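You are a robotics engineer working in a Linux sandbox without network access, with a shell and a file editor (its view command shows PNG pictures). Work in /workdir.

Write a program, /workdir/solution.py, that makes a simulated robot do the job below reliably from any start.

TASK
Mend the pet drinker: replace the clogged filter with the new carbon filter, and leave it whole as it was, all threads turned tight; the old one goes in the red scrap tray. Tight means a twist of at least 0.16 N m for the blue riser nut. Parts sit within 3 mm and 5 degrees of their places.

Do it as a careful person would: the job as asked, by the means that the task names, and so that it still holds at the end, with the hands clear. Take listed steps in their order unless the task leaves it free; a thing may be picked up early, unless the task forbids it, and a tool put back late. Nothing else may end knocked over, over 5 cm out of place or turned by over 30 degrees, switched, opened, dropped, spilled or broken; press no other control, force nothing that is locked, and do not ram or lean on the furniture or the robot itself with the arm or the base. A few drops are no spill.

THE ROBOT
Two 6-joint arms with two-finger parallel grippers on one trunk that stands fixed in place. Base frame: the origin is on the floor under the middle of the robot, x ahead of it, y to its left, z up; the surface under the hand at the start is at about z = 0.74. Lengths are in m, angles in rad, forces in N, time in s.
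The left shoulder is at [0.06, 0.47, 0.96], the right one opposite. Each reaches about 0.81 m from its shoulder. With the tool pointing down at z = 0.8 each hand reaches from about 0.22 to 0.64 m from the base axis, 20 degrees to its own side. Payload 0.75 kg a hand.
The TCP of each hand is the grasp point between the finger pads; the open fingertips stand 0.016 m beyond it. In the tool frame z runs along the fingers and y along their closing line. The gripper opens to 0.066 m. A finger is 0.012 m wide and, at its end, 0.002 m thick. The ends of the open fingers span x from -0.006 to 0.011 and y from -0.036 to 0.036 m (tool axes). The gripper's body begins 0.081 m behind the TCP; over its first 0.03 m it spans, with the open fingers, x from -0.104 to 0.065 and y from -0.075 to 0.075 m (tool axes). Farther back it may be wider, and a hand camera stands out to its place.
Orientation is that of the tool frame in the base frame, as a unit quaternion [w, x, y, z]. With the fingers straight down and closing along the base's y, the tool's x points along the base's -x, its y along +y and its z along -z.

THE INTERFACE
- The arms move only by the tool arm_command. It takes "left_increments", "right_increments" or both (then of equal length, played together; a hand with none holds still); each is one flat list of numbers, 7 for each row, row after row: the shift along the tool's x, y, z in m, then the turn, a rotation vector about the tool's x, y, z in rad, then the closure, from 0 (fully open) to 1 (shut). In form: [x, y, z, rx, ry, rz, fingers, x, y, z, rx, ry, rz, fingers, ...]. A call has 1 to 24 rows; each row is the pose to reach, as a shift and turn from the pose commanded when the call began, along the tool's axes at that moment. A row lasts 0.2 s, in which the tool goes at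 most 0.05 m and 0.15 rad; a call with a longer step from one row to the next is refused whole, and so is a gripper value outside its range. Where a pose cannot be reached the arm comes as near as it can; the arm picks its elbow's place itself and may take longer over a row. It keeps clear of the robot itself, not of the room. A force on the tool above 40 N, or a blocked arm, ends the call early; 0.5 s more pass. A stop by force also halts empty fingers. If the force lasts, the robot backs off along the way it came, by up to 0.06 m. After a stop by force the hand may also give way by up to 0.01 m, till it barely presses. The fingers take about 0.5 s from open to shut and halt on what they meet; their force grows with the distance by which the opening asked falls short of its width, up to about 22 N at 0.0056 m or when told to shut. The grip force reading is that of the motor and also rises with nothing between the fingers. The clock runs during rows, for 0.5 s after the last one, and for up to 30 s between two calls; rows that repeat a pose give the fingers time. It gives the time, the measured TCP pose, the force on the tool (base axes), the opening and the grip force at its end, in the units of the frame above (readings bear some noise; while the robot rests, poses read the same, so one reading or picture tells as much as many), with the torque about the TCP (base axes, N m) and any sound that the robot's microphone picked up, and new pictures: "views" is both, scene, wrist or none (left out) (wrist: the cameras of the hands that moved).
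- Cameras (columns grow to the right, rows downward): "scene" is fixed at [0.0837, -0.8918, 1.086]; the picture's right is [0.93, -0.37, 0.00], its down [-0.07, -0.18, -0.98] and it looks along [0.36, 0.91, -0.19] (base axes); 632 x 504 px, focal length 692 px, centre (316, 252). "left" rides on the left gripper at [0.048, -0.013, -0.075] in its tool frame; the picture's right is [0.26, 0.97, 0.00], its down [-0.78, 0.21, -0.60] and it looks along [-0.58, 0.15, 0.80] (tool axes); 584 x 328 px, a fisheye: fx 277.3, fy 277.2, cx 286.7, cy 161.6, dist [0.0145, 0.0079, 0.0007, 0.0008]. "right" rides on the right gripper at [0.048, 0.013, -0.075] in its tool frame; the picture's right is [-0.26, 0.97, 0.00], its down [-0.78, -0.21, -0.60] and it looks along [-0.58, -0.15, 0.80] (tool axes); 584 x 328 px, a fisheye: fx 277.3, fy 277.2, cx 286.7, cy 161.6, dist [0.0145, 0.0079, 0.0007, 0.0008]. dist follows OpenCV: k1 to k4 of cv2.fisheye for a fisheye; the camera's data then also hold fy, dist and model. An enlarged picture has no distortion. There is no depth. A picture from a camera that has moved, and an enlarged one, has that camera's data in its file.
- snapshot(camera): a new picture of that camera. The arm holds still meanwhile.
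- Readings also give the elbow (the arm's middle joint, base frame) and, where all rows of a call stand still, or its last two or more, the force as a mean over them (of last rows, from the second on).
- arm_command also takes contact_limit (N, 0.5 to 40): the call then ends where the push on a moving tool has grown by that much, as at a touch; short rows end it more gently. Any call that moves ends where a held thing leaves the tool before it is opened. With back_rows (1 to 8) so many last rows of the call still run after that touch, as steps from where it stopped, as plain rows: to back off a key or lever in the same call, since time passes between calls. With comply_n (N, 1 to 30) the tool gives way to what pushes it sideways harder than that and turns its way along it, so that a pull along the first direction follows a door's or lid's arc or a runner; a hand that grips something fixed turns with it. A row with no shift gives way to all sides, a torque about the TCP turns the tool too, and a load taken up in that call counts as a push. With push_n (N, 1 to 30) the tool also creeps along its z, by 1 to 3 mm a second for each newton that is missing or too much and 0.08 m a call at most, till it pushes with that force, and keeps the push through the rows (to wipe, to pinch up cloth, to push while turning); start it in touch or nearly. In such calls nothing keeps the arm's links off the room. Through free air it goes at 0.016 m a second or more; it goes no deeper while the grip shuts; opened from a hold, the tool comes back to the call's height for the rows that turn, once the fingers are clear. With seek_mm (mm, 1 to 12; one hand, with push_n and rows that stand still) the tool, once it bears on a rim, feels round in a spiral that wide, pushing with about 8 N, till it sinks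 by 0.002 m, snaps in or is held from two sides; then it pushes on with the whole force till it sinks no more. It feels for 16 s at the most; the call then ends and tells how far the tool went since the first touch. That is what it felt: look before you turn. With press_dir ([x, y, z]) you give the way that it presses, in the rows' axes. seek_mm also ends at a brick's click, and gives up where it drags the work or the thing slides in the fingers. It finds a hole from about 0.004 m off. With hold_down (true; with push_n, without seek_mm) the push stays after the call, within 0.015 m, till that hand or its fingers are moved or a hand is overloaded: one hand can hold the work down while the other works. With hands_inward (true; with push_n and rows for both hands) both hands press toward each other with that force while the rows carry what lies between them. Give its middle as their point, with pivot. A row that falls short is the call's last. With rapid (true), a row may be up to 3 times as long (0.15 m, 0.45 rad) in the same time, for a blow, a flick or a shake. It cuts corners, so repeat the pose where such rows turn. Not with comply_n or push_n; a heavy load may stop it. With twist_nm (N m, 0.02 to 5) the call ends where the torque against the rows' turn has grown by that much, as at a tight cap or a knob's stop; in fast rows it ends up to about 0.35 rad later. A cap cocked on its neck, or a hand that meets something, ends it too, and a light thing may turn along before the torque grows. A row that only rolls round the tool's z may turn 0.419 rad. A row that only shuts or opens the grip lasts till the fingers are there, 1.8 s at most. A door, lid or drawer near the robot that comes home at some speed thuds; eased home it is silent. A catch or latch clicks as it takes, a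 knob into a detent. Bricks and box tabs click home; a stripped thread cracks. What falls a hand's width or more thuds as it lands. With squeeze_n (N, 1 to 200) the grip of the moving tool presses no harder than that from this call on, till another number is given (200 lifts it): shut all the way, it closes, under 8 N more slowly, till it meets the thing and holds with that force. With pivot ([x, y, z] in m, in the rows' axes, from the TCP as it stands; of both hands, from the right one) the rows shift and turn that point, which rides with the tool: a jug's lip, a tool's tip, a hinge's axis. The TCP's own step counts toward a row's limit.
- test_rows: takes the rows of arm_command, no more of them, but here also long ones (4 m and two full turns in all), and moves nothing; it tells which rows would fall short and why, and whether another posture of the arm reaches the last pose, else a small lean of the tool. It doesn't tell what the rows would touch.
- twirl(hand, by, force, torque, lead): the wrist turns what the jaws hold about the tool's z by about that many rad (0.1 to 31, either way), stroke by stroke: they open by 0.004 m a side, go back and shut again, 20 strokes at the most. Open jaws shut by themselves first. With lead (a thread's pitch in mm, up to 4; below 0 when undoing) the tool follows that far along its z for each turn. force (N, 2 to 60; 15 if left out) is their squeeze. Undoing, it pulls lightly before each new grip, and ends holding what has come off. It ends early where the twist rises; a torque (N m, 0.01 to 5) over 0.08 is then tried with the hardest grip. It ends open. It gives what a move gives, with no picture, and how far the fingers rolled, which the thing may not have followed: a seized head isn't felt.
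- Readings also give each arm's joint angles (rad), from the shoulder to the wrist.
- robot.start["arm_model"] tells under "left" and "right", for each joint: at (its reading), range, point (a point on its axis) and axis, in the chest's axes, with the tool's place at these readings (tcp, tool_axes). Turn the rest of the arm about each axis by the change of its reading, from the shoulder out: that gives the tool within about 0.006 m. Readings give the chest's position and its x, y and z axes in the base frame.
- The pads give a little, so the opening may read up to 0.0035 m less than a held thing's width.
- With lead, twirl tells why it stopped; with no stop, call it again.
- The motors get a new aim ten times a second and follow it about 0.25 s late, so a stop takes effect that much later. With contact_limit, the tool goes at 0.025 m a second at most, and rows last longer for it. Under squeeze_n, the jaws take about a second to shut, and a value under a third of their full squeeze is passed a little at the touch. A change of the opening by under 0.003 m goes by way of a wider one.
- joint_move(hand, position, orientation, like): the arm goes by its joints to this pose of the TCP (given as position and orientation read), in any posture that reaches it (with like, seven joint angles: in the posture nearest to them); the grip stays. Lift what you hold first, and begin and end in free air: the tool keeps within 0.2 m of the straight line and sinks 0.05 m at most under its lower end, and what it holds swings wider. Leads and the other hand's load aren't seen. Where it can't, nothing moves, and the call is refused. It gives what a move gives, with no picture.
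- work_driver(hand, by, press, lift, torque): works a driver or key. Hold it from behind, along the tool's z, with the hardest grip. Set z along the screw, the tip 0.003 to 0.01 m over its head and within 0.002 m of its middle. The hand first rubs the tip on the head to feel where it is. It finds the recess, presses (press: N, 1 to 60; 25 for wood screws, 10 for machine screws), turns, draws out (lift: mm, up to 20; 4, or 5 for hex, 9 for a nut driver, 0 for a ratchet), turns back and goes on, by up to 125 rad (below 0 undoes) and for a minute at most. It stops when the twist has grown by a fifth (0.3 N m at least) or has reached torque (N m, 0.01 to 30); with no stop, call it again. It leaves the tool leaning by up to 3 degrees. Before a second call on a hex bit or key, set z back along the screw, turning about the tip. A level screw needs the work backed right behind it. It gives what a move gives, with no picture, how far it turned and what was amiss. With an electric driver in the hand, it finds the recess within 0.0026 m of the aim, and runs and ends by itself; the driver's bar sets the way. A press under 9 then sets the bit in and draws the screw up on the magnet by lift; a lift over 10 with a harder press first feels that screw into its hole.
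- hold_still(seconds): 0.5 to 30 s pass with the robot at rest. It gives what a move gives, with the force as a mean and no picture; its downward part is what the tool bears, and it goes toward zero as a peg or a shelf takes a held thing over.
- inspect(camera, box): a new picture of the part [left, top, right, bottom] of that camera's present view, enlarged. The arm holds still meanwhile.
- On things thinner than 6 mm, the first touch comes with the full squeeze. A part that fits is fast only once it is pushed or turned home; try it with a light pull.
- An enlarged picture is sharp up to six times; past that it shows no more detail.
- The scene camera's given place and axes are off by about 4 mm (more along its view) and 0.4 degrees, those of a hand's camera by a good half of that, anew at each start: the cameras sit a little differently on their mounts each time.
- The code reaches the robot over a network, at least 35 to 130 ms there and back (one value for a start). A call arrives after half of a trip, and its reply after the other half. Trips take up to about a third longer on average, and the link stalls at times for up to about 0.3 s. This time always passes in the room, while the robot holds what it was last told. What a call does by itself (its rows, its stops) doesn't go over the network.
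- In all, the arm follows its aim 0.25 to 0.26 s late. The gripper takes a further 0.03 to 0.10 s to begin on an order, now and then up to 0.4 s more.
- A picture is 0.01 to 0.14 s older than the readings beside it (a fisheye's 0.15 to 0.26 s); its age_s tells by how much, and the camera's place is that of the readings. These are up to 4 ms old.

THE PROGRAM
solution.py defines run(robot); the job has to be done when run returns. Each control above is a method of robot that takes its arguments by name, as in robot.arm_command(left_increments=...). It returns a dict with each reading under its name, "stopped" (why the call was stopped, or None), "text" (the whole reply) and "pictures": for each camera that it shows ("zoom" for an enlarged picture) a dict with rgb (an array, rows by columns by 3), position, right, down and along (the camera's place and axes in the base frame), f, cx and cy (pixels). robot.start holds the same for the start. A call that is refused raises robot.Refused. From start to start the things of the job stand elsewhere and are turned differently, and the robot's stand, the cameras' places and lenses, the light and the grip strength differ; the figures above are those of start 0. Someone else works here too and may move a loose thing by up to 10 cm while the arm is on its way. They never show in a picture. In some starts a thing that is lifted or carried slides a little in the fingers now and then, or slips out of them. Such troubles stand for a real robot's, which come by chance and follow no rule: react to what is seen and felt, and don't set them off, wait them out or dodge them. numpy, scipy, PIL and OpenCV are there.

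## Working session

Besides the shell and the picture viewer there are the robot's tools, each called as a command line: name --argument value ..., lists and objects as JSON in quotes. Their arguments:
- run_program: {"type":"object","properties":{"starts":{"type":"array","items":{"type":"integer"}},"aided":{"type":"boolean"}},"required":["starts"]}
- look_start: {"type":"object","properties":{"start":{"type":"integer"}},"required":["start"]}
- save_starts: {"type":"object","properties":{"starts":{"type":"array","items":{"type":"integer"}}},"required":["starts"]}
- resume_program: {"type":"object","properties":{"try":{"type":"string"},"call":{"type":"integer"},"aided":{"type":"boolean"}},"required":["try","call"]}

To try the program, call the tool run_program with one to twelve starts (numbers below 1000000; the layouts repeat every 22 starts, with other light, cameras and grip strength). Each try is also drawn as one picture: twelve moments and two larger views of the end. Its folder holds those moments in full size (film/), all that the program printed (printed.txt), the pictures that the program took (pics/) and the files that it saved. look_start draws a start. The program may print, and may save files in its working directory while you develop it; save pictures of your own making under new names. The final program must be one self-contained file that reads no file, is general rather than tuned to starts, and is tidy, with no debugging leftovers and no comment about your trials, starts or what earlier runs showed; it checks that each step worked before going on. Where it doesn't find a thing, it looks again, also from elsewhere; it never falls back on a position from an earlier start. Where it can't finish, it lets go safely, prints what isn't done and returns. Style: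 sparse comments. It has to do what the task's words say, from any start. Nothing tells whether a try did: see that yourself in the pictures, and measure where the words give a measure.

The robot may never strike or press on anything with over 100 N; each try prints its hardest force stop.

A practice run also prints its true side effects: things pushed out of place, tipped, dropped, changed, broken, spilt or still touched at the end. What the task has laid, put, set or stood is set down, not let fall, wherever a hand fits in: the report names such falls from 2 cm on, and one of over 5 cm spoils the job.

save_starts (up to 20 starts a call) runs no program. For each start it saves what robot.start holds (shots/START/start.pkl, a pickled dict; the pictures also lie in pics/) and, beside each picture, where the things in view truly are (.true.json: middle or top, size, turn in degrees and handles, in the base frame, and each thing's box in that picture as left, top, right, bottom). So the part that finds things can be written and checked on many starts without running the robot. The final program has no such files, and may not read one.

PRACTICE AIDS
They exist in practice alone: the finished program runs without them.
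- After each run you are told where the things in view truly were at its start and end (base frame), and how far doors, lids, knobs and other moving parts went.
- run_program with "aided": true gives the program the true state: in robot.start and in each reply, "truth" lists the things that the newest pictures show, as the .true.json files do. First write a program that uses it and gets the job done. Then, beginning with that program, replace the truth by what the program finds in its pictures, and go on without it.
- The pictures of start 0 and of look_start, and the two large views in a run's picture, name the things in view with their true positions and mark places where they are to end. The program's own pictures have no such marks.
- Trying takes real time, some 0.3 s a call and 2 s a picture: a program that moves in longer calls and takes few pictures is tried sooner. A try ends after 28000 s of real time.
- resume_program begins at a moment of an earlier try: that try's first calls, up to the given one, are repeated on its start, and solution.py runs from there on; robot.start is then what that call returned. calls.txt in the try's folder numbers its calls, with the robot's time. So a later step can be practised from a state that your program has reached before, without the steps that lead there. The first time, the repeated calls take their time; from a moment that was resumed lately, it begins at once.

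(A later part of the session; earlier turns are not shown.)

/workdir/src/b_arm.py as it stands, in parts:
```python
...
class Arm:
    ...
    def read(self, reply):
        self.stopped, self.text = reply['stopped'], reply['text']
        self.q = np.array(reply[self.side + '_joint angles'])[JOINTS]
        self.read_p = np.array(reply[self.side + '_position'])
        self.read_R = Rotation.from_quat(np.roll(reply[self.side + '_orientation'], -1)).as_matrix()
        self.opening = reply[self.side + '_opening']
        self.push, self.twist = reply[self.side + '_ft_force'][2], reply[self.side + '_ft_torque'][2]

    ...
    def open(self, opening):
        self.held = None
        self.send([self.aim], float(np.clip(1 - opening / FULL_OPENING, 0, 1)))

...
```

```bash
cd /workdir; cat src/d_job.py
```

```text
# The drinker's board, and the places on it that are tried first, from the drinker's axis.
BOARD_SPAN = np.array([(-0.195, -0.4), (0.135, 0.4)])
HANDOVER = (-0.14, -0.08)
PLACES = {CAP: (-0.14, 0.185), LEAF: (-0.06, 0.185), NUT: (0.02, 0.18), DISH: (0.035, 0.305), SIEVE: (-0.125, 0.31)}
HOVER = RISER_TOP + 0.04
TRAY_FLOOR = BOARD + 4 * MM
LEAD = 2 * MM / (2 * np.pi)
THREAD = 12 * MM
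WRIST = 2.85


class Job:
    def __init__(self, robot):
        self.robot = robot
        self.left, self.right = Arm(robot, 'left'), Arm(robot, 'right')
        self.stack, self.loose = [OLD, SIEVE, DISH, NUT, LEAF, CAP], {}
        self.tank = self.middle = self.dish_yaw = self.busy = None
        self.tank_turn, self.yaws = 0.0, {}
        self.levelled = False

    # Room to move

    def obstacles(self, but=None):
        """Everything on the board, as upright cylinders: middle, radius and top."""
        things = [(place, part.radius, place[2] + part.height) for part, place in self.loose.items() if part is not but]
        if self.tank is not None:
            things += [(self.tank, TANK.radius, BOARD + TANK.height), (self.tank, 7 * MM, RISER_TOP)]
            things += [(self.tank, part.radius, part.seat + part.height) for part in self.stack]
        return things

    def lowest(self, points, p, gap, but=None):
        """The least height of the TCP over p at which these points, given from it, touch nothing."""
        z = BOARD - points[:, 2].min()
        for middle, radius, top in self.obstacles(but):
            over = np.linalg.norm(points[:, :2] + p[:2] - middle[:2], axis=1) < radius + gap
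            if over.any():
                z = max(z, top - points[over, 2].min())
        return z

    def rest(self, arm):
        side = np.sign(arm.shoulder[1])
        self.travel(arm, np.array([0.3, side * 0.42, 0.97]), posture())

    def travel(self, arm, p, R):
        """Goes to the pose over everything in the way, and no higher than that takes."""
        other, self.busy = self.busy, None
        if other not in (None, arm):
            self.rest(other)
        self.busy = arm
        turn = rotvec(R @ arm.R.T)
        count = int(max(flat(arm.p, p) / 0.028, np.linalg.norm(turn) / 0.11)) + 2
        poses = [(arm.p + (p - arm.p) * k, rot(turn * k) @ arm.R) for k in np.linspace(0, 1, count)]
        heights = []
        for p1, R1 in poses:
            points = hand_points(arm.opening if arm.held else FULL_OPENING) @ R1.T
            if arm.held:
                points = np.r_[points, R1 @ arm.foot + np.concatenate([circle(arm.held.radius * k, 0, 24) for k in (0, 0.3, 0.65, 1)])]
            heights.append(max(self.lowest(points, p1, 0.02, arm.held) + 0.012, BOARD + 0.025 - points[:, 2].min()))
        heights = maximum_filter1d(heights, 3)
        heights[0], heights[-1] = max(heights[0], arm.p[2]), max(heights[-1], p[2])
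        heights = np.minimum(np.maximum.accumulate(heights), np.maximum.accumulate(heights[::-1])[::-1])
        heights = np.maximum(heights, [p1[2] for p1, _ in poses])
        poses = [(at(p1, z), R1) for (p1, R1), z in zip(poses, heights)]
        arm.move(poses[0], *poses, poses[-1], (p, R), step=0.035, closure=None if arm.held else 0)

    def grip_pose(self, part, place, R):
        lean = np.hypot(*R[:2, 2])
        return place + UP * (part.tips + (4 + 4 * lean) * MM) - R @ [8 * MM * lean, 0, TIP - 4 * MM]

    def hold(self, arm, part, place, lean=0.0):
        """An orientation in which the hand can work on the part at that place, or None."""
        outward = np.arctan2(*(place - arm.shoulder)[1::-1])
        for yaw in np.radians([0, 20, -20, 40, -40, 65, -65, 90, -90][:3 if lean else 9]) + (outward if lean else 0):
            R = posture(yaw, lean)
            p, points = self.grip_pose(part, place, R), hand_points(part.hub + 0.022) @ R.T
            if (self.lowest(points[points[:, 2] > 0], p, 0.012, part) < p[2] - 0.004
                    and self.lowest(points, p, 0.004, part) < p[2] + 0.004
                    and p[0] + points[:, 0].max() < self.middle[0] + BOARD_SPAN[1, 0] + 0.05
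                    and np.hypot(*p[:2]) > 0.23 and arm.reaches(p, R) and arm.reaches(p + UP * 0.05, R)):
                return R
        return None

    def lean_for(self, arm, part, *places):
        """The least lean with which the hand can work at all these places, or None."""
        for lean in np.radians([0] if arm is self.left else [0, 10, 17, 24]):
            if all(self.hold(arm, part, place, lean) is not None for place in places):
                return lean
        return None

    def free_spot(self, part, *arms):
        low, high = self.middle + BOARD_SPAN + np.array([[1], [-1]]) * (0.6 * part.radius + 0.015)
        spots = np.mgrid[low[0]:high[0]:0.005, low[1]:high[1]:0.005].reshape(2, -1).T
        for middle, radius, _ in self.obstacles(part):
            spots = spots[np.linalg.norm(spots - middle[:2], axis=1) > radius + part.radius + 0.014]
        for arm in arms:
            spots = spots[np.linalg.norm(spots - arm.shoulder[:2], axis=1) < (0.575 if arm is self.left else 0.635)]
        wish = self.middle + (HANDOVER if len(arms) > 1 else PLACES.get(part, HANDOVER))
        spots = spots[np.argsort(np.linalg.norm(spots - wish, axis=1))]
        while len(spots):
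            if all(self.lean_for(arm, part, at(spots[0], BOARD)) is not None for arm in arms):
                return at(spots[0], BOARD)
            spots = spots[np.linalg.norm(spots - spots[0], axis=1) > 0.012]
        return None

    # Looking

    def sight(self, view, part, near, spread=0.015, rise=0.012):
        if part in self.stack and part is not CAP:
            view.hide(at(self.tank, 0) + np.r_[circle(7 * MM, part.seat + part.height), circle(7 * MM, RISER_TOP)])
        found = see(view, part, near, spread, rise)
        return found if found and found.p[0] < self.middle[0] + BOARD_SPAN[1, 0] + 0.03 else None

    def search(self, part, hint, levels):
        """Looks over the board from place to place, beginning at the hint."""
        places = self.middle + np.array([(x, y) for x in (-0.15, -0.02, 0.1) for y in np.arange(-0.36, 0.4, 0.18)])
        for place in [hint[:2], *places[np.argsort(np.linalg.norm(places - hint[:2], axis=1))]]:
            arm = min(self.left, self.right, key=lambda a: flat(place, a.shoulder))
            out = place - [0.04, 0] - arm.shoulder[:2]
            p = arm.shoulder[:2] + out * min(1, 0.52 / np.linalg.norm(out))
            self.travel(arm, at(p * max(1, 0.25 / np.linalg.norm(p)), 0.95), posture())
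            view = arm.look(toward=at(place, BOARD))
            for z in levels:
                found = self.sight(view, part, at(place, z), 0.2, 0.03)
                if found:
                    return at(found.p, z)
        raise Trouble(f'the {part.name} is nowhere to be seen')

    def note_tank(self, found):
        self.tank = found.p[:2]
        if DISH in self.stack:
            if self.dish_yaw is not None:
                self.tank_turn += wrap(found.yaw - self.dish_yaw, 2 * np.pi / DISH.fold)
            self.dish_yaw = found.yaw

    def tank_sign(self):
        """The part that shows where the tank is, and its height."""
        return (DISH, DISH.seat) if DISH in self.stack else (TANK, BOARD)

    def over_tank(self):
        """Takes the empty left hand over the riser and measures its place from there."""
        arm, (part, z) = self.left, self.tank_sign()
        for _ in range(4):
            if flat(arm.p, self.tank) > 4 * MM or abs(arm.p[2] - HOVER) > 0.008 or abs(arm.yaw) > 0.1 or arm.closure:
                self.travel(arm, at(self.tank, HOVER), posture())
            view = arm.look()
            found = self.sight(view, part, at(self.tank, z), 0.03)
            if not found:
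                self.tank = self.search(part, self.tank, [z])[:2]
                continue
            self.note_tank(found)
            if flat(arm.p, self.tank) < 6 * MM:
                return view
        raise Trouble('the drinker cannot be made out')

    def over(self, arm, part, lean=0.0):
        """Takes the empty hand over a loose part and measures its place from there."""
        for _ in range(4):
            place = self.loose[part]
            R = self.hold(arm, part, place, lean)
            if R is None:
                raise Setback(f'the {part.name} is out of reach')
            self.travel(arm, self.grip_pose(part, place, R) + UP * 0.04, R)
            arm.find_mount()
            found = self.sight(arm.look(), part, place, 0.04, 0.02)
            if not found:
                self.locate(part)
                continue
            if arm is self.right and part.edge is whiteness and abs(place[2] - BOARD) < 0.003 and found.tilt < 9:
                self.loose[part] = arm.level(found, BOARD)
                if found.tilt > 1.5:
                    continue
                return self.loose[part], R
            self.loose[part] = at(found.p, place[2])
            if flat(found.p, place) < 0.012:
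                height = np.clip(found.p[2], place[2] - 0.012, place[2] + (0.012 if part.fold else 1.5 * MM))
                return at(found.p, height), rot(np.cross(UP, found.axis) * (part.fold > 0 and found.tilt > 2)) @ R
        raise Setback(f'the {part.name} does not keep its place')

    def locate(self, part):
        """Finds a part that is not where it was thought to be."""
        hint = self.loose.pop(part, self.tank)
        if flat(hint, self.tank) < 0.05:
            found = self.sight(self.over_tank(), part, at(self.tank, part.seat + 0.005), 0.006, 0.013)
            if found:
                self.stack += [] if part in self.stack else [part]
                return
        self.stack = [other for other in self.stack if other is not part]
        in_dish = [DISH.seat + 3 * MM] if DISH in self.stack else []
        self.loose[part] = self.search(part, hint, [BOARD] + in_dish)

    def in_hand(self, arm, view=None):
        """Measures how the held part sits in the fingers, and hides it in the view."""
        part, view = arm.held, view or arm.look()
        found = see(view, part, arm.p + arm.R @ arm.foot, 0.01, 0.012)
        if found:
            arm.foot = arm.R.T @ (found.p - arm.p)
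        view.hide(arm.p + arm.R @ arm.foot + np.r_[circle(part.radius, 0), circle(part.radius, 0.7 * part.height)])
        return found

    def survey(self):
        arm = self.left
        found = see(arm.view_of(self.robot.start['pictures']['left']), DISH, at(arm.p, DISH.seat), 0.45, 0.035)
        self.rest(self.right)
        for y in (0.1, 0.25, 0.0, 0.4):
            if not found:
                self.travel(arm, np.array([0.3, y, 1.03]), posture())
                found = see(arm.look(), DISH, at(arm.p, DISH.seat), 0.45, 0.035)
        if not found:
            raise Trouble('the drinker is nowhere to be seen')
        self.tank = self.middle = arm.level(found, DISH.seat)[:2]
        self.travel(arm, at(self.tank, HOVER + 0.012), posture())
        arm.find_mount()
        found = self.sight(self.over_tank(), DISH, at(self.tank, DISH.seat))
        self.tank = self.middle = arm.level(found, DISH.seat)[:2]
        for part, side in (NEW, (-0.1, -0.18)), (TRAY, (0.0, -0.3)):
            self.loose[part] = self.search(part, self.middle + side, [BOARD])
            if part is NEW and self.lean_for(self.right, NEW, self.loose[NEW]) is not None:
                self.over(self.right, NEW, self.lean_for(self.right, NEW, self.loose[NEW]))

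    # Handling

    def grip(self, arm, part, place, R):
        p = self.grip_pose(part, place, R)
        arm.move((at(p, arm.p[2]), R), (p + UP * 0.008, R), closure=1 - (part.hub + 0.02) / FULL_OPENING, step=0.015)
        arm.move((p + UP * MM, R), step=0.004)
        arm.settle(p, R, height=1.3 * MM)
        arm.grasp(part)
        arm.foot = arm.R.T @ (place - arm.p)

    def take(self, arm, part, lean=0.0):
        place, R = self.over(arm, part, lean)
        self.grip(arm, part, place, R)
        arm.move((arm.p + UP * 0.02, arm.R), step=0.007)
        self.in_hand(arm)

    def let_go(self, arm, z):
        arm.open(arm.opening + 0.014)
        arm.move((at(arm.p, z), arm.R), step=0.015)
        arm.open(FULL_OPENING)

    def set_down(self, arm, spot, lean=0.0):
        part = arm.held
        R = None if spot is None else self.hold(arm, part, spot, lean)
        if R is None:
            raise Trouble(f'there is no room for the {part.name}')
        self.travel(arm, spot + UP * 0.04 - R @ arm.foot, R)
        found = self.in_hand(arm)
        if found and part.fold and 3 < found.tilt < 20:
            R = rot(np.cross(found.axis, UP)) @ arm.R
        arm.move((spot + UP * 0.008 - R @ arm.foot, R), step=0.012)
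        arm.settle(spot + UP * 0.008 - R @ arm.foot, R, across=1.5 * MM, height=2.5 * MM)
        for _ in range(3):
            push, z = arm.push, arm.p[2]
            drop = max((arm.p + arm.R @ arm.foot)[2] - spot[2], 0) + 2 * MM
            arm.move((arm.p - UP * drop, arm.R), step=0.003, touching=True)
            if arm.push > push + 3 or z - arm.p[2] < drop - 2 * MM or (arm.p + arm.R @ arm.foot)[2] < spot[2] - MM:
                break
        self.loose[part] = at(arm.p + arm.R @ arm.foot, spot[2])
        self.let_go(arm, arm.p[2] + 0.04)
        found = self.sight(arm.look(), part, self.loose[part])
        if not found:
            raise Setback(f'the {part.name} is not where it was put')
        self.loose[part] = at(found.p, spot[2])
        return found

    def carry(self, arm, part, spot):
        lean = None if spot is None else self.lean_for(arm, part, self.loose[part], spot)
        if lean is None:
            raise Trouble(f'the {part.name} cannot be reached or passed on')
        self.take(arm, part, lean)
        return self.set_down(arm, spot, lean)

    # The nut

    def regrip_nut(self, wrist, z):
        """Rolls the open hand to that wrist angle and grips the nut about its axis. Returns the nut's height."""
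        arm = self.left
        arm.open(0.052)
        arm.roll(wrist - arm.q[5])
        view = arm.look()
        dish = self.sight(view, DISH, at(self.tank, DISH.seat))
        if dish:
            self.note_tank(dish)
        nut = self.sight(view, NUT, at(self.tank, z), 0.006)
        if nut and abs(nut.p[2] - z) > 3.5 * MM:
            z = float(np.clip(nut.p[2], NUT.seat, NUT.seat + THREAD))
        arm.settle(self.grip_pose(NUT, at(self.tank, z), DOWN), posture(arm.yaw), across=MM, height=2 * MM)
        arm.grasp(NUT)
        arm.held = None
        return z

    def unscrew(self, z):
        arm = self.left
        arm.held, straight = None, arm.q[5]
        arm.roll(0.6, step=0.08)
        for stroke in range(12):
            last = z + (straight + WRIST) * LEAD > NUT.seat + THREAD + 0.4 * MM and arm.q[5] < straight
            turn = (straight if last else WRIST) - arm.q[5]
            arm.roll(turn, rise=0.8 * turn * LEAD)
            if arm.stopped:
                raise Setback('the nut does not turn')
            z += turn * LEAD
            if last:
                low = arm.p[2]
                arm.move((arm.p + UP * 0.005, arm.R), step=0.002, touching=True)
                if arm.p[2] > low + 2.5 * MM and arm.push > -7:
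                    arm.held = NUT
                    return
                arm.move((at(arm.p, low), arm.R), step=0.003, touching=True)
                z -= 2 * MM
            z += self.regrip_nut(-WRIST, min(z, NUT.seat + THREAD)) - min(z, NUT.seat + THREAD)
        raise Setback('the nut does not come off')

    def tighten(self):
        arm = self.left
        nut = self.sight(self.over_tank(), NUT, at(self.tank, NUT.seat + THREAD / 2), 0.006)
        if not nut:
            raise Setback('the nut is not on the riser')
        z = float(np.clip(nut.p[2] + 2 * MM, NUT.seat, NUT.seat + THREAD))
        arm.move((self.grip_pose(NUT, at(self.tank, z), DOWN), DOWN), closure=0.2, step=0.012)
        for stroke in range(12):
            z = self.regrip_nut(WRIST, z)
            arm.move((arm.p - UP * 2 * MM, arm.R), touching=True)
            slow = z < NUT.seat + 5 * MM
            while arm.q[5] > 0.1 - WRIST and not arm.stopped:
                before, turn = arm.q[5], max(-WRIST - arm.q[5], -1.95 if slow else -6)
                arm.roll(turn, rise=turn * LEAD, step=0.09 if slow else 0.3, twist_nm=0.12)
                z = max(z + (arm.q[5] - before) * LEAD, NUT.seat)
            if arm.stopped and slow:
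                break
        else:
            raise Setback('the nut does not go tight')
        self.cinch(z)
        self.let_go(arm, HOVER)
        arm.roll(-arm.yaw)

    def cinch(self, z):
        arm = self.left
        if arm.q[5] < 1 - WRIST:
            self.regrip_nut(0, z)
        arm.move((arm.p - UP * 2 * MM, arm.R), touching=True)
        turn = self.tank_turn
        for _ in range(12):
            arm.roll(-0.07)
            dish = self.sight(arm.look(), DISH, at(self.tank, DISH.seat))
            if dish:
                self.note_tank(dish)
            if abs(self.tank_turn - turn) > 0.1 or arm.twist > 0.4:
                return

    # The steps of the job

    def remove(self, part):
        arm = self.left
        if part in self.stack:
            found = self.sight(self.over_tank(), part, at(self.tank, part.seat + 0.005), 0.006, 0.013)
            if not found:
                raise Setback(f'the {part.name} is not seen on the riser')
            self.yaws[NEW if part is OLD else part] = found.yaw - self.tank_turn
            z = part.seat if found.p[2] < part.seat + 3 * MM else found.p[2]
            self.grip(arm, part, at(self.tank, z), DOWN)
            if part is NUT:
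                self.unscrew(z)
            clear = max(RISER_TOP + 0.012 - (arm.R @ arm.foot)[2], arm.p[2] + 0.02)
            arm.move((arm.p + UP * 0.008, arm.R), step=0.003)
            arm.move((at(self.tank, clear), arm.R), step=0.01)
            self.stack.remove(part)
            self.dish_yaw = self.dish_yaw if DISH in self.stack else None
        elif abs(self.loose[part][2] - BOARD) < 0.02:
            return
        else:
            self.take(arm, part)
        spot = self.free_spot(part, self.left, self.right) if part is OLD else None
        self.set_down(arm, self.free_spot(part, arm) if spot is None else spot)

    def scrap(self, part):
        if self.lean_for(self.right, part, self.loose[part]) is None:
            self.carry(self.left, part, self.free_spot(part, self.left, self.right))
        self.over(self.right, part, self.lean_for(self.right, part, self.loose[part]))
        tray = self.loose.pop(TRAY)
        try:
            for _ in range(3):
                spot = at(tray, TRAY_FLOOR)
                lean = self.lean_for(self.right, part, spot)
                if lean is None:
                    raise Trouble('the tray is out of reach')
                R = self.hold(self.right, part, spot, lean)
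                self.travel(self.right, self.grip_pose(part, spot, R) + UP * 0.07, R)
                found = self.sight(self.right.look(), TRAY, tray, 0.04, 0.02)
                tray = at(found.p, BOARD) if found else self.search(TRAY, tray, [BOARD])
                if found and flat(tray, spot) < 0.012:
                    break
            found = self.carry(self.right, part, at(tray, TRAY_FLOOR))
            if found.tilt > 5 or flat(found.p, tray) > 0.01:
                raise Setback('the clogged filter does not lie flat in the tray')
        finally:
            self.loose[TRAY] = tray

    def slip_on(self, part):
        """Puts the held part over the riser and lowers it as far as it goes."""
        arm = self.left
        sign, level = self.tank_sign()
        if sign is TANK:
            self.travel(arm, at(self.tank + [-0.03, part.radius + 0.06], HOVER), posture())
            view = arm.look(toward=at(self.tank, BOARD + TANK.height))
            self.in_hand(arm, view)
            if not self.sight(view, TANK, at(self.tank, level), 0.008) and not self.doubted:
                self.doubted = True
                raise Setback('the drinker is not where it was')
        found = self.in_hand(arm)
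        yaw = wrap(self.yaws[part] + self.tank_turn - found.yaw + arm.yaw, 2 * np.pi / part.fold) if found and part.fold else 0
        R, z = posture(yaw), RISER_TOP + 5 * MM - part.mouth
        self.travel(arm, at(self.tank, z + 0.004) - R @ arm.foot, R)
        for shift in np.array([(0, 0), (0, 0), (2.5, 0), (-2.5, 0), (0, 2.5), (0, -2.5)]) * MM:
            view = arm.look()
            found = self.in_hand(arm, view)
            if found and part.fold and found.tilt > 2.5:
                if found.tilt > 12:
                    raise Setback(f'the {part.name} sits askew in the fingers')
                R = rot(np.cross(found.axis, UP)) @ arm.R
            if sign is DISH:
                dish = self.sight(view, DISH, at(self.tank, level))
                if not dish:
                    raise Setback('the drinker is not where it was')
                self.note_tank(dish)
            arm.settle(at(self.tank + shift, z) - R @ arm.foot, R, height=2 * MM)
            high = arm.p
            arm.move((at(arm.p, z - 0.014 - (arm.R @ arm.foot)[2]), arm.R), step=0.003, touching=True)
            if (arm.p + arm.R @ arm.foot)[2] + part.mouth < RISER_TOP - (2.5 if part is CAP else 3.5) * MM:
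                break
            arm.move((high + UP * 0.003, R), step=0.005)
        else:
            raise Setback(f'the {part.name} does not go on the riser')
        seat = part.seat + (THREAD if part is NUT else 0)
        if part is not CAP:
            arm.move((at(arm.p, seat + 0.004 - (arm.R @ arm.foot)[2]), arm.R), step=0.008, touching=True, contact_limit=20)
        for _ in range(4):
            above = (arm.p + arm.R @ arm.foot)[2] - seat
            if above > 0.012 or arm.push > (18 if part is CAP else 5):
                break
            arm.move((arm.p - UP * (max(above, 0) + 2.5 * MM), arm.R), step=0.003, touching=True)
        if (arm.p + arm.R @ arm.foot)[2] > seat + 0.005:
            raise Setback(f'the {part.name} sticks on the riser')
        self.loose.pop(part)
        self.stack.append(part)
        self.let_go(arm, HOVER)

    def fit(self, part):
        if part not in self.stack:
            if self.lean_for(self.left, part, self.loose[part]) is None:
                self.carry(self.right, part, self.free_spot(part, self.left, self.right))
            if self.busy is not self.left or flat(self.left.p, self.tank) > 0.01:
                self.over_tank()
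            self.take(self.left, part)
            self.slip_on(part)
        if part is NUT:
            self.tighten()
        found = self.sight(self.over_tank(), part, at(self.tank, part.seat), 0.006)
        if not found or found.tilt > 4 or found.p[2] > part.seat + 3 * MM:
            raise Setback(f'the {part.name} is not seated')

    def recover(self, part):
        arm = self.busy
        if arm.held:
            on_riser = flat(arm.p, self.tank) < 0.02
            arm.move((at(arm.p, HOVER if on_riser else arm.p[2] + 0.02), arm.R), step=0.01)
            self.stack = [other for other in self.stack if other is not part]
            self.set_down(arm, self.free_spot(part, arm), np.arccos(-arm.R[2, 2]) * (arm is self.right))
        else:
            if arm.opening < 0.01 and part not in self.stack:
                self.loose[part] = arm.p
            arm.open(min(FULL_OPENING, max(arm.opening + 0.014, 0.03)))
            arm.move((at(arm.p, max(arm.p[2], min(arm.p[2] + 0.04, HOVER))), arm.R), step=0.015)
            if abs(arm.yaw) > 1.8:
                arm.roll(-arm.q[5])
            self.locate(part)
        self.over_tank()

    def persist(self, step, part):
        self.doubted, failed = False, False
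        for _ in range(6):
            try:
                if failed:
                    self.recover(part)
                return step(part)
            except Setback as setback:
                failed = True
                print(f'{setback}: trying again')
        raise Trouble(f'the {part.name} gave trouble too often')

    def steps(self):
        for part in self.stack[::-1]:
            yield self.remove, part
        early = self.lean_for(self.right, OLD, self.loose[OLD]) is not None
        yield from [(self.scrap, OLD), (self.fit, NEW)][::1 if early else -1]
        for part in SIEVE, DISH, NUT, LEAF, CAP:
            yield self.fit, part

    def run(self):
        self.survey()
        for step, part in self.steps():
            self.persist(step, part)
        self.rest(self.busy)


def run(robot):
    Job(robot).run()
```

```bash
cd /workdir; cat src/dbg.py; ls; ls runs; cat my/off.py
```

```text
import pickle, time, traceback, functools
np.set_printoptions(precision=1, suppress=True, linewidth=200)
LOG, TRUTH, OUT, NOW = [], {}, [], dict(n=0, t=0, tag='')
NAMES = {'cap': 'orange spout cap', 'leaf': 'green leaf spout', 'nut': 'blue riser nut', 'dish': 'white drinking dish', 'sieve': 'steel hair sieve', 'clogged filter': 'clogged filter', 'new filter': 'carbon filter', 'tank': 'pet drinker tank', 'tray': 'red scrap tray'}
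def say(*a):
    OUT.append('%3d %4.0f ' % (NOW['n'], NOW['t']) + ' '.join(str(x) for x in a))
    open('trace.txt', 'a').write(OUT[-1] + '\n')
class Spy:
    def __init__(self, robot):
        self._r = robot; self.start = robot.start; self.Refused = robot.Refused
        self.note(robot.start)
    def note(self, r):
        for t in r.get('truth', []) or []: TRUTH[t['name']] = t
        NOW['t'] = r.get('time', NOW['t'])
    def __getattr__(self, name):
        f = getattr(self._r, name)
        def call(**kw):
            r = f(**kw); NOW['n'] += 1; self.note(r)
            extra = [l for l in r['text'].split('\n') if not l.startswith(('time:', 'left_', 'right_', 'chest', 'left joints allow', 'right joints allow')) and 'times; it has an f' not in l and l.strip() and not l.startswith(('stops so far', 'stopped in'))]
            if extra or r.get('stopped'): say('   !!', r.get('stopped'), ' / '.join(extra))
            if name == 'arm_command':
                s = 'left' if 'left_increments' in kw else 'right'
                say('      .', s[0], len(kw[s + '_increments']) // 7, np.array(r[s + '_position']) * 1e3, 'j7 %.2f op %.1f' % (r[s + '_joint angles'][6], r[s + '_opening'] * 1e3), 'F', r[s + '_ft_force'], 'Tz', r[s + '_ft_torque'][2])
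            return r
        return call
_see = see
def see(view, part, near, spread=0.015, rise=0.012):
    t = time.process_time(); f = _see(view, part, near, spread, rise); T = TRUTH.get(NAMES[part.name])
    if not LOG or LOG[-1]['view']['rgb'] is not view.rgb: LOG.append(dict(n=NOW['n'], tag=NOW['tag'], view={k: v for k, v in view.__dict__.items() if k not in ('grey', 'smooth', 'clear')}, asks=[]))
    LOG[-1]['asks'].append(dict(part=part.name, near=np.array(near), spread=spread, rise=rise, clear=np.packbits(view.clear), found=f and dict(f.__dict__), truth=T))
    say('    see', part.name, np.array(near) * 1e3, f and ((f.p - near) * 1e3, np.degrees(f.axis[:2]), 'yaw %.1f sup %.2f' % (np.degrees(f.yaw), f.support)), T and (T['centre'], T['yaw'], T['tilt']), '%.1fs' % (time.process_time() - t))
    return f
def _wrap(cls, name, depth):
    f = getattr(cls, name)
    def g(self, *a, **k):
        say(' ' * depth + name, *[x.name if isinstance(x, Part) else x.side if isinstance(x, Arm) else np.round(x, 3).tolist() if isinstance(x, (float, np.ndarray)) and np.ndim(x) < 2 else '' for x in a])
        if depth == 0: NOW['tag'] = name + ' ' + (a[0].name if a else '')
        try: return f(self, *a, **k)
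        except Trouble as e:
            say(' ' * depth + 'TROUBLE in', name, e); raise
    setattr(cls, name, g)
for _n in 'survey remove scrap fit recover'.split(): _wrap(Job, _n, 0)
for _n in 'search locate over over_tank grip set_down slip_on unscrew tighten cinch regrip_nut'.split(): _wrap(Job, _n, 2)
_persist = Job.persist
def persist(self, step, part):
    state = {k: v for k, v in self.__dict__.items() if k not in ('robot', 'left', 'right', 'busy', 'stack', 'loose', 'yaws')}
    pickle.dump(dict(job=state, busy=self.busy.side, stack=[p.name for p in self.stack], loose={p.name: v for p, v in self.loose.items()}, yaws={p.name: v for p, v in self.yaws.items()},
        arms={a.side: {k: v for k, v in a.__dict__.items() if k not in ('robot', 'lens')} for a in (self.left, self.right)}, lens={a.side: a.lens.__dict__ for a in (self.left, self.right)} if False else None),
        open('state_%d_%s_%s.pkl' % (NOW['n'], getattr(step, '__name__', ''), part.name.split()[0]), 'wb'))
    return _persist(self, step, part)
Job.persist = persist
_run = run
def run(robot):
    try: _run(Spy(robot))
    except Trouble as e: print('TROUBLE', e)
    finally:
        for e in LOG: e['view'] = dict(e['view'], rgb=cv2.imencode('.webp', e['view']['rgb'], [cv2.IMWRITE_WEBP_QUALITY, 101])[1])
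        pickle.dump(LOG, open('log.pkl', 'wb'))
build.sh
my
pics
runs
shots
solution.py
src
start0
003_start1
004_start0
005_start0
006_start0
007_start0
007_start17
007_start5
007_start6
008_start0
009_start12
009_start3
010_start12
011_start12
011_start3
011_start6
012_start6
import pickle,re,sys,os
for f in ('a_geom','b_arm','c_see'): exec(open('/workdir/src/%s.py'%f).read())
np.set_printoptions(precision=2,suppress=True,linewidth=200)
def mk(e):
    v=View.__new__(View); v.__dict__.update(e['view']); v.grey=cv2.cvtColor(v.rgb,cv2.COLOR_RGB2GRAY).astype(np.float32)
    v.smooth=cv2.GaussianBlur(v.rgb.astype(np.float32),(0,0),.7); v.clear=np.pad(np.ones(np.array(v.grey.shape)-8,np.uint8),4)
    for sign in (-1,1): v.hide(e['p']+(FINGER_HULL+[0,e['opening']/2,0])*[1,sign,1]@e['R'].T)
    return v
def draw(v,part,s,text=''):
    im=v.rgb.copy(); im[v.clear==0]=im[v.clear==0]*.6+np.array([60,0,60])
    if s:
        x=np.r_[s.p,rotvec(rot(np.cross(UP,s.axis)))[:2],s.yaw]
        pts=np.concatenate([circle(*r) for r in part.marks]) if part.marks else part.rings.reshape(-1,3)
        for u in v.project(placed(pts,x)): cv2.circle(im,(int(u[0]*16),int(u[1]*16)),20,(255,0,0),-1,16,4)
    cv2.putText(im,text,(3,20),0,.7,(255,255,0),2); return im
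def logs(runs,pat):
    for r in runs.split(','):
        for e in pickle.load(open('/workdir/runs/%s/log.pkl'%r,'rb')):
            if re.search(pat,e['tag']): e['run']=r; e['v']=mk(e); yield e
def save(ims,cols,name='my/a.png',scale=1):
    from PIL import Image
    ims=[cv2.resize(i,None,fx=scale,fy=scale,interpolation=cv2.INTER_AREA) for i in ims]
    h=max(i.shape[0] for i in ims); w=max(i.shape[1] for i in ims)
    out=np.zeros((h*((len(ims)-1)//cols+1),w*cols,3),np.uint8)
    for k,i in enumerate(ims): out[k//cols*h:k//cols*h+i.shape[0],k%cols*w:k%cols*w+i.shape[1]]=i
    Image.fromarray(out).save(name)
def ortho(v,c,z,half,res):
    g=np.arange(-half,half,res); X,Y=np.meshgrid(g,-g)
    uv=v.project(np.dstack([X+c[0],Y+c[1],np.full_like(X,z)])).astype(np.float32)
    return cv2.remap(v.rgb,uv[...,0],uv[...,1],cv2.INTER_CUBIC)
```

```bash
cd /workdir; python3 -c "
import pickle,json,glob
s=pickle.load(open('shots/1/start.pkl','rb'))
for k,v in s.items():
    if k not in('pictures','arm_model','text'): print(k,v)
print({k:{a:(b.shape if hasattr(b,'shape') else b) for a,b in v.items()} for k,v in s['pictures'].items()})
print(glob.glob('shots/1/*')+glob.glob('shots/1/pics/*'))
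print(open(glob.glob('shots/1/pics/*scene*.true.json')[0]).read()[:1800])
"; ls runs/007_start0/pics | head -30; ls runs/012_start6; cat runs/007_start0/pics/*zoom*.json | head -40
```

```text
stopped None
time 0.0
left_position [0.3039, 0.1823, 1.0686]
left_orientation [-0.008, 0.001, 1.0, 0.008]
left_ft_force [0.3, 0.6, 0.8]
left_ft_torque [0.0, -0.03, -0.03]
left_opening 0.066
left_grasp_force 0.2
left_joint angles [0.867, 0.075, 0.0, 1.45, 0.002, 1.639, 0.864]
left_elbow [0.1124, 0.4089, 1.2535]
right_position [0.3481, -0.0508, 0.9981]
right_orientation [-0.006, -0.004, 1.0, -0.011]
right_ft_force [-0.4, 0.1, -0.1]
right_ft_torque [0.02, 0.0, -0.02]
right_opening 0.066
right_grasp_force 0.1
right_joint angles [0.969, 0.579, 0.0, 0.925, 0.0, 1.66, 0.962]
right_elbow [0.1823, -0.295, 1.1782]
chest position [-0.0001, 0.0001, 0.96]
chest axes [[1.0, -0.0002, 0.0], [0.0002, 1.0, 0.0], [0.0, 0.0, 1.0]]
{'scene': {'position': (3,), 'right': (3,), 'down': (3,), 'along': (3,), 'f': 692.4, 'cx': 316.0, 'cy': 252.0, 'age_s': 0.023, 'rgb': (504, 632, 3)}, 'right': {'position': (3,), 'right': (3,), 'down': (3,), 'along': (3,), 'f': 277.3, 'cx': 286.7, 'cy': 161.6, 'fy': 277.2, 'dist': (4,), 'model': 'fisheye', 'age_s': 0.239, 'rgb': (328, 584, 3)}, 'left': {'position': (3,), 'right': (3,), 'down': (3,), 'along': (3,), 'f': 277.3, 'cx': 286.7, 'cy': 161.6, 'fy': 277.2, 'dist': (4,), 'model': 'fisheye', 'age_s': 0.233, 'rgb': (328, 584, 3)}}
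['shots/1/start.pkl', 'shots/1/pics', 'shots/1/pics/000_scene.png', 'shots/1/pics/000_left.json', 'shots/1/pics/000_left.png', 'shots/1/pics/000_scene.json', 'shots/1/pics/000_scene.true.json', 'shots/1/pics/000_right.true.json', 'shots/1/pics/000_right.png', 'shots/1/pics/000_left.true.json', 'shots/1/pics/000_right.json']
{"time_s": 0.0, "things": [{"name": "carbon filter", "centre": [0.445, 0.008, 0.76], "size": [0.11, 0.11, 0.022], "yaw": -139.0, "tilt": 0, "foot_top_z": [0.749, 0.771], "box": [310, 255, 357, 311]}, {"name": "white drinking dish", "centre": [0.43, 0.152, 0.851], "size": [0.174, 0.174, 0.017], "yaw": -90.0, "tilt": 0, "foot_top_z": [0.843, 0.86], "box": [197, 250, 344, 360]}, {"name": "green leaf spout", "centre": [0.43, 0.152, 0.88], "size": [0.058, 0.058, 0.014], "yaw": -90.0, "tilt": 0, "foot_top_z": [0.873, 0.887], "box": [244, 272, 297, 310]}, {"name": "orange spout cap", "centre": [0.43, 0.152, 0.896], "size": [0.022, 0.022, 0.017], "yaw": -90.0, "tilt": 0, "foot_top_z": [0.888, 0.905], "box": [260, 267, 279, 288]}, {"name": "clogged filter", "centre": [0.43, 0.152, 0.818], "size": [0.11, 0.11, 0.022], "yaw": -90.0, "tilt": 0, "foot_top_z": [0.807, 0.829], "box": [247, 354, 300, 363]}, {"name": "drinker scrap", "top": [0.475, -0.158, 0.753], "size": [0.139, 0.139], "yaw": -90.0}, {"name": "red scrap tray", "centre": [0.475, -0.158, 0.764], "size": [0.145, 0.145, 0.03], "yaw": -90.0, "tilt": 0, "foot_top_z": [0.749, 0.779], "box": [305, 166, 391, 251]}, {"name": "pet drinker tank", "centre": [0.43, 0.152, 0.822], "size": [0.17, 0.17, 0.146], "yaw": -90.0, "tilt": 0, "foot_top_z": [0.749, 0.895], "box": [202, 318, 342, 405]}, {"name": "grey drinker board", "centre": [0.4, 0.152, 0.744], "size": [0.8, 0.33, 0.009], "yaw": -90.0, "tilt": 0, "foot_top_z":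 [0.74, 0.749], "box": [0, 214, 395, 504]}, {"name": "pet drinker leaflet", "centre": [0.69, 0.152, 0.873], "size": [0.42, 0.193, 0.265], "yaw": -90.0, "tilt": 0, "foot_top_z": [0.74, 1.005], "box": [0, 47, 268, 417]}]}
000_left.json
000_left.png
000_right.json
000_right.png
000_scene.json
000_scene.png
002_zoom.json
002_zoom.png
005_zoom.json
005_zoom.png
008_zoom.json
008_zoom.png
010_zoom.json
010_zoom.png
012_zoom.json
012_zoom.png
015_zoom.json
015_zoom.png
016_zoom.json
016_zoom.png
019_zoom.json
019_zoom.png
022_zoom.json
022_zoom.png
024_zoom.json
024_zoom.png
027_zoom.json
027_zoom.png
calls.txt
film
film.png
jlog.pkl
log.pkl
pics
printed.txt
solution.py
{"position": [0.381, 0.0383, 1.0225], "right": [-0.2568, 0.9665, 0.0015], "down": [0.7804, 0.2065, 0.5902], "along": [0.57, 0.1527, -0.8073], "f": 466.8, "cx": 283.5, "cy": 386.9, "age_s": 0.163}{"position": [0.4377, 0.0028, 1.0175], "right": [-0.9839, -0.1783, 0.0084], "down": [-0.1377, 0.7878, 0.6002], "along": [-0.1136, 0.5895, -0.7998], "f": 466.8, "cx": 283.5, "cy": 386.9, "age_s": 0.165}{"position": [0.4135, 0.0975, 1.0181], "right": [0.9441, 0.3295, -0.007], "down": [0.2684, -0.7564, 0.5966], "along": [0.1912, -0.5651, -0.8026], "f": 466.8, "cx": 283.5, "cy": 386.9, "age_s": 0.151}{"position": [0.3817, 0.0389, 1.0186], "right": [-0.2483, 0.9686, -0.0002], "down": [0.7819, 0.2006, 0.5903], "along": [0.5719, 0.1465, -0.8071], "f": 466.8, "cx": 283.5, "cy": 386.9, "age_s": 0.166}{"position": [0.3821, 0.0385, 1.0186], "right": [-0.2503, 0.9682, 0.0011], "down": [0.781, 0.2012, 0.5913], "along": [0.5722, 0.1488, -0.8065], "f": 466.8, "cx": 283.5, "cy": 386.9, "age_s": 0.16}{"position": [0.3818, 0.0388, 1.0183], "right": [-0.2534, 0.9674, 0.0018], "down": [0.7798, 0.2033, 0.5921], "along": [0.5724, 0.1513, -0.8059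], "f": 466.8, "cx": 283.5, "cy": 386.9, "age_s": 0.177}{"position": [0.0837, -0.8918, 1.086], "right": [0.9284, -0.3716, 0.0], "down": [-0.0713, -0.1781, -0.9814], "along": [0.3647, 0.9111, -0.1919], "f": 3489.5, "cx": 416.3, "cy": 430.9, "age_s": 0.032}{"position": [0.3327, 0.2888, 0.9294], "right": [-0.2614, 0.9651, -0.0137], "down": [0.7723, 0.2176, 0.5968], "along": [0.579, 0.1454, -0.8023], "f": 466.8, "cx": 283.5, "cy": 386.9, "age_s": 0.16}{"position": [0.237, -0.1461, 0.9293], "right": [0.2599, 0.9655, 0.0136], "down": [0.7683, -0.2153, 0.6028], "along": [0.5849, -0.1462, -0.7978], "f": 466.8, "cx": 283.5, "cy": 386.9, "age_s": 0.233}{"position": [0.2675, -0.2059, 0.9277], "right": [-0.9416, 0.3366, -0.0081], "down": [0.2638, 0.7522, 0.6038], "along": [0.2093, 0.5665, -0.7971], "f": 466.8, "cx": 283.5, "cy": 386.9, "age_s": 0.234}{"position": [0.2931, -0.1107, 0.9275], "right": [0.9828, -0.1849, 0.0056], "down": [-0.1524, -0.7926, 0.5903], "along": [-0.1048, -0.581, -0.8071], "f": 466.8, "cx": 283.5, "cy": 386.9, "age_s": 0.236}
```

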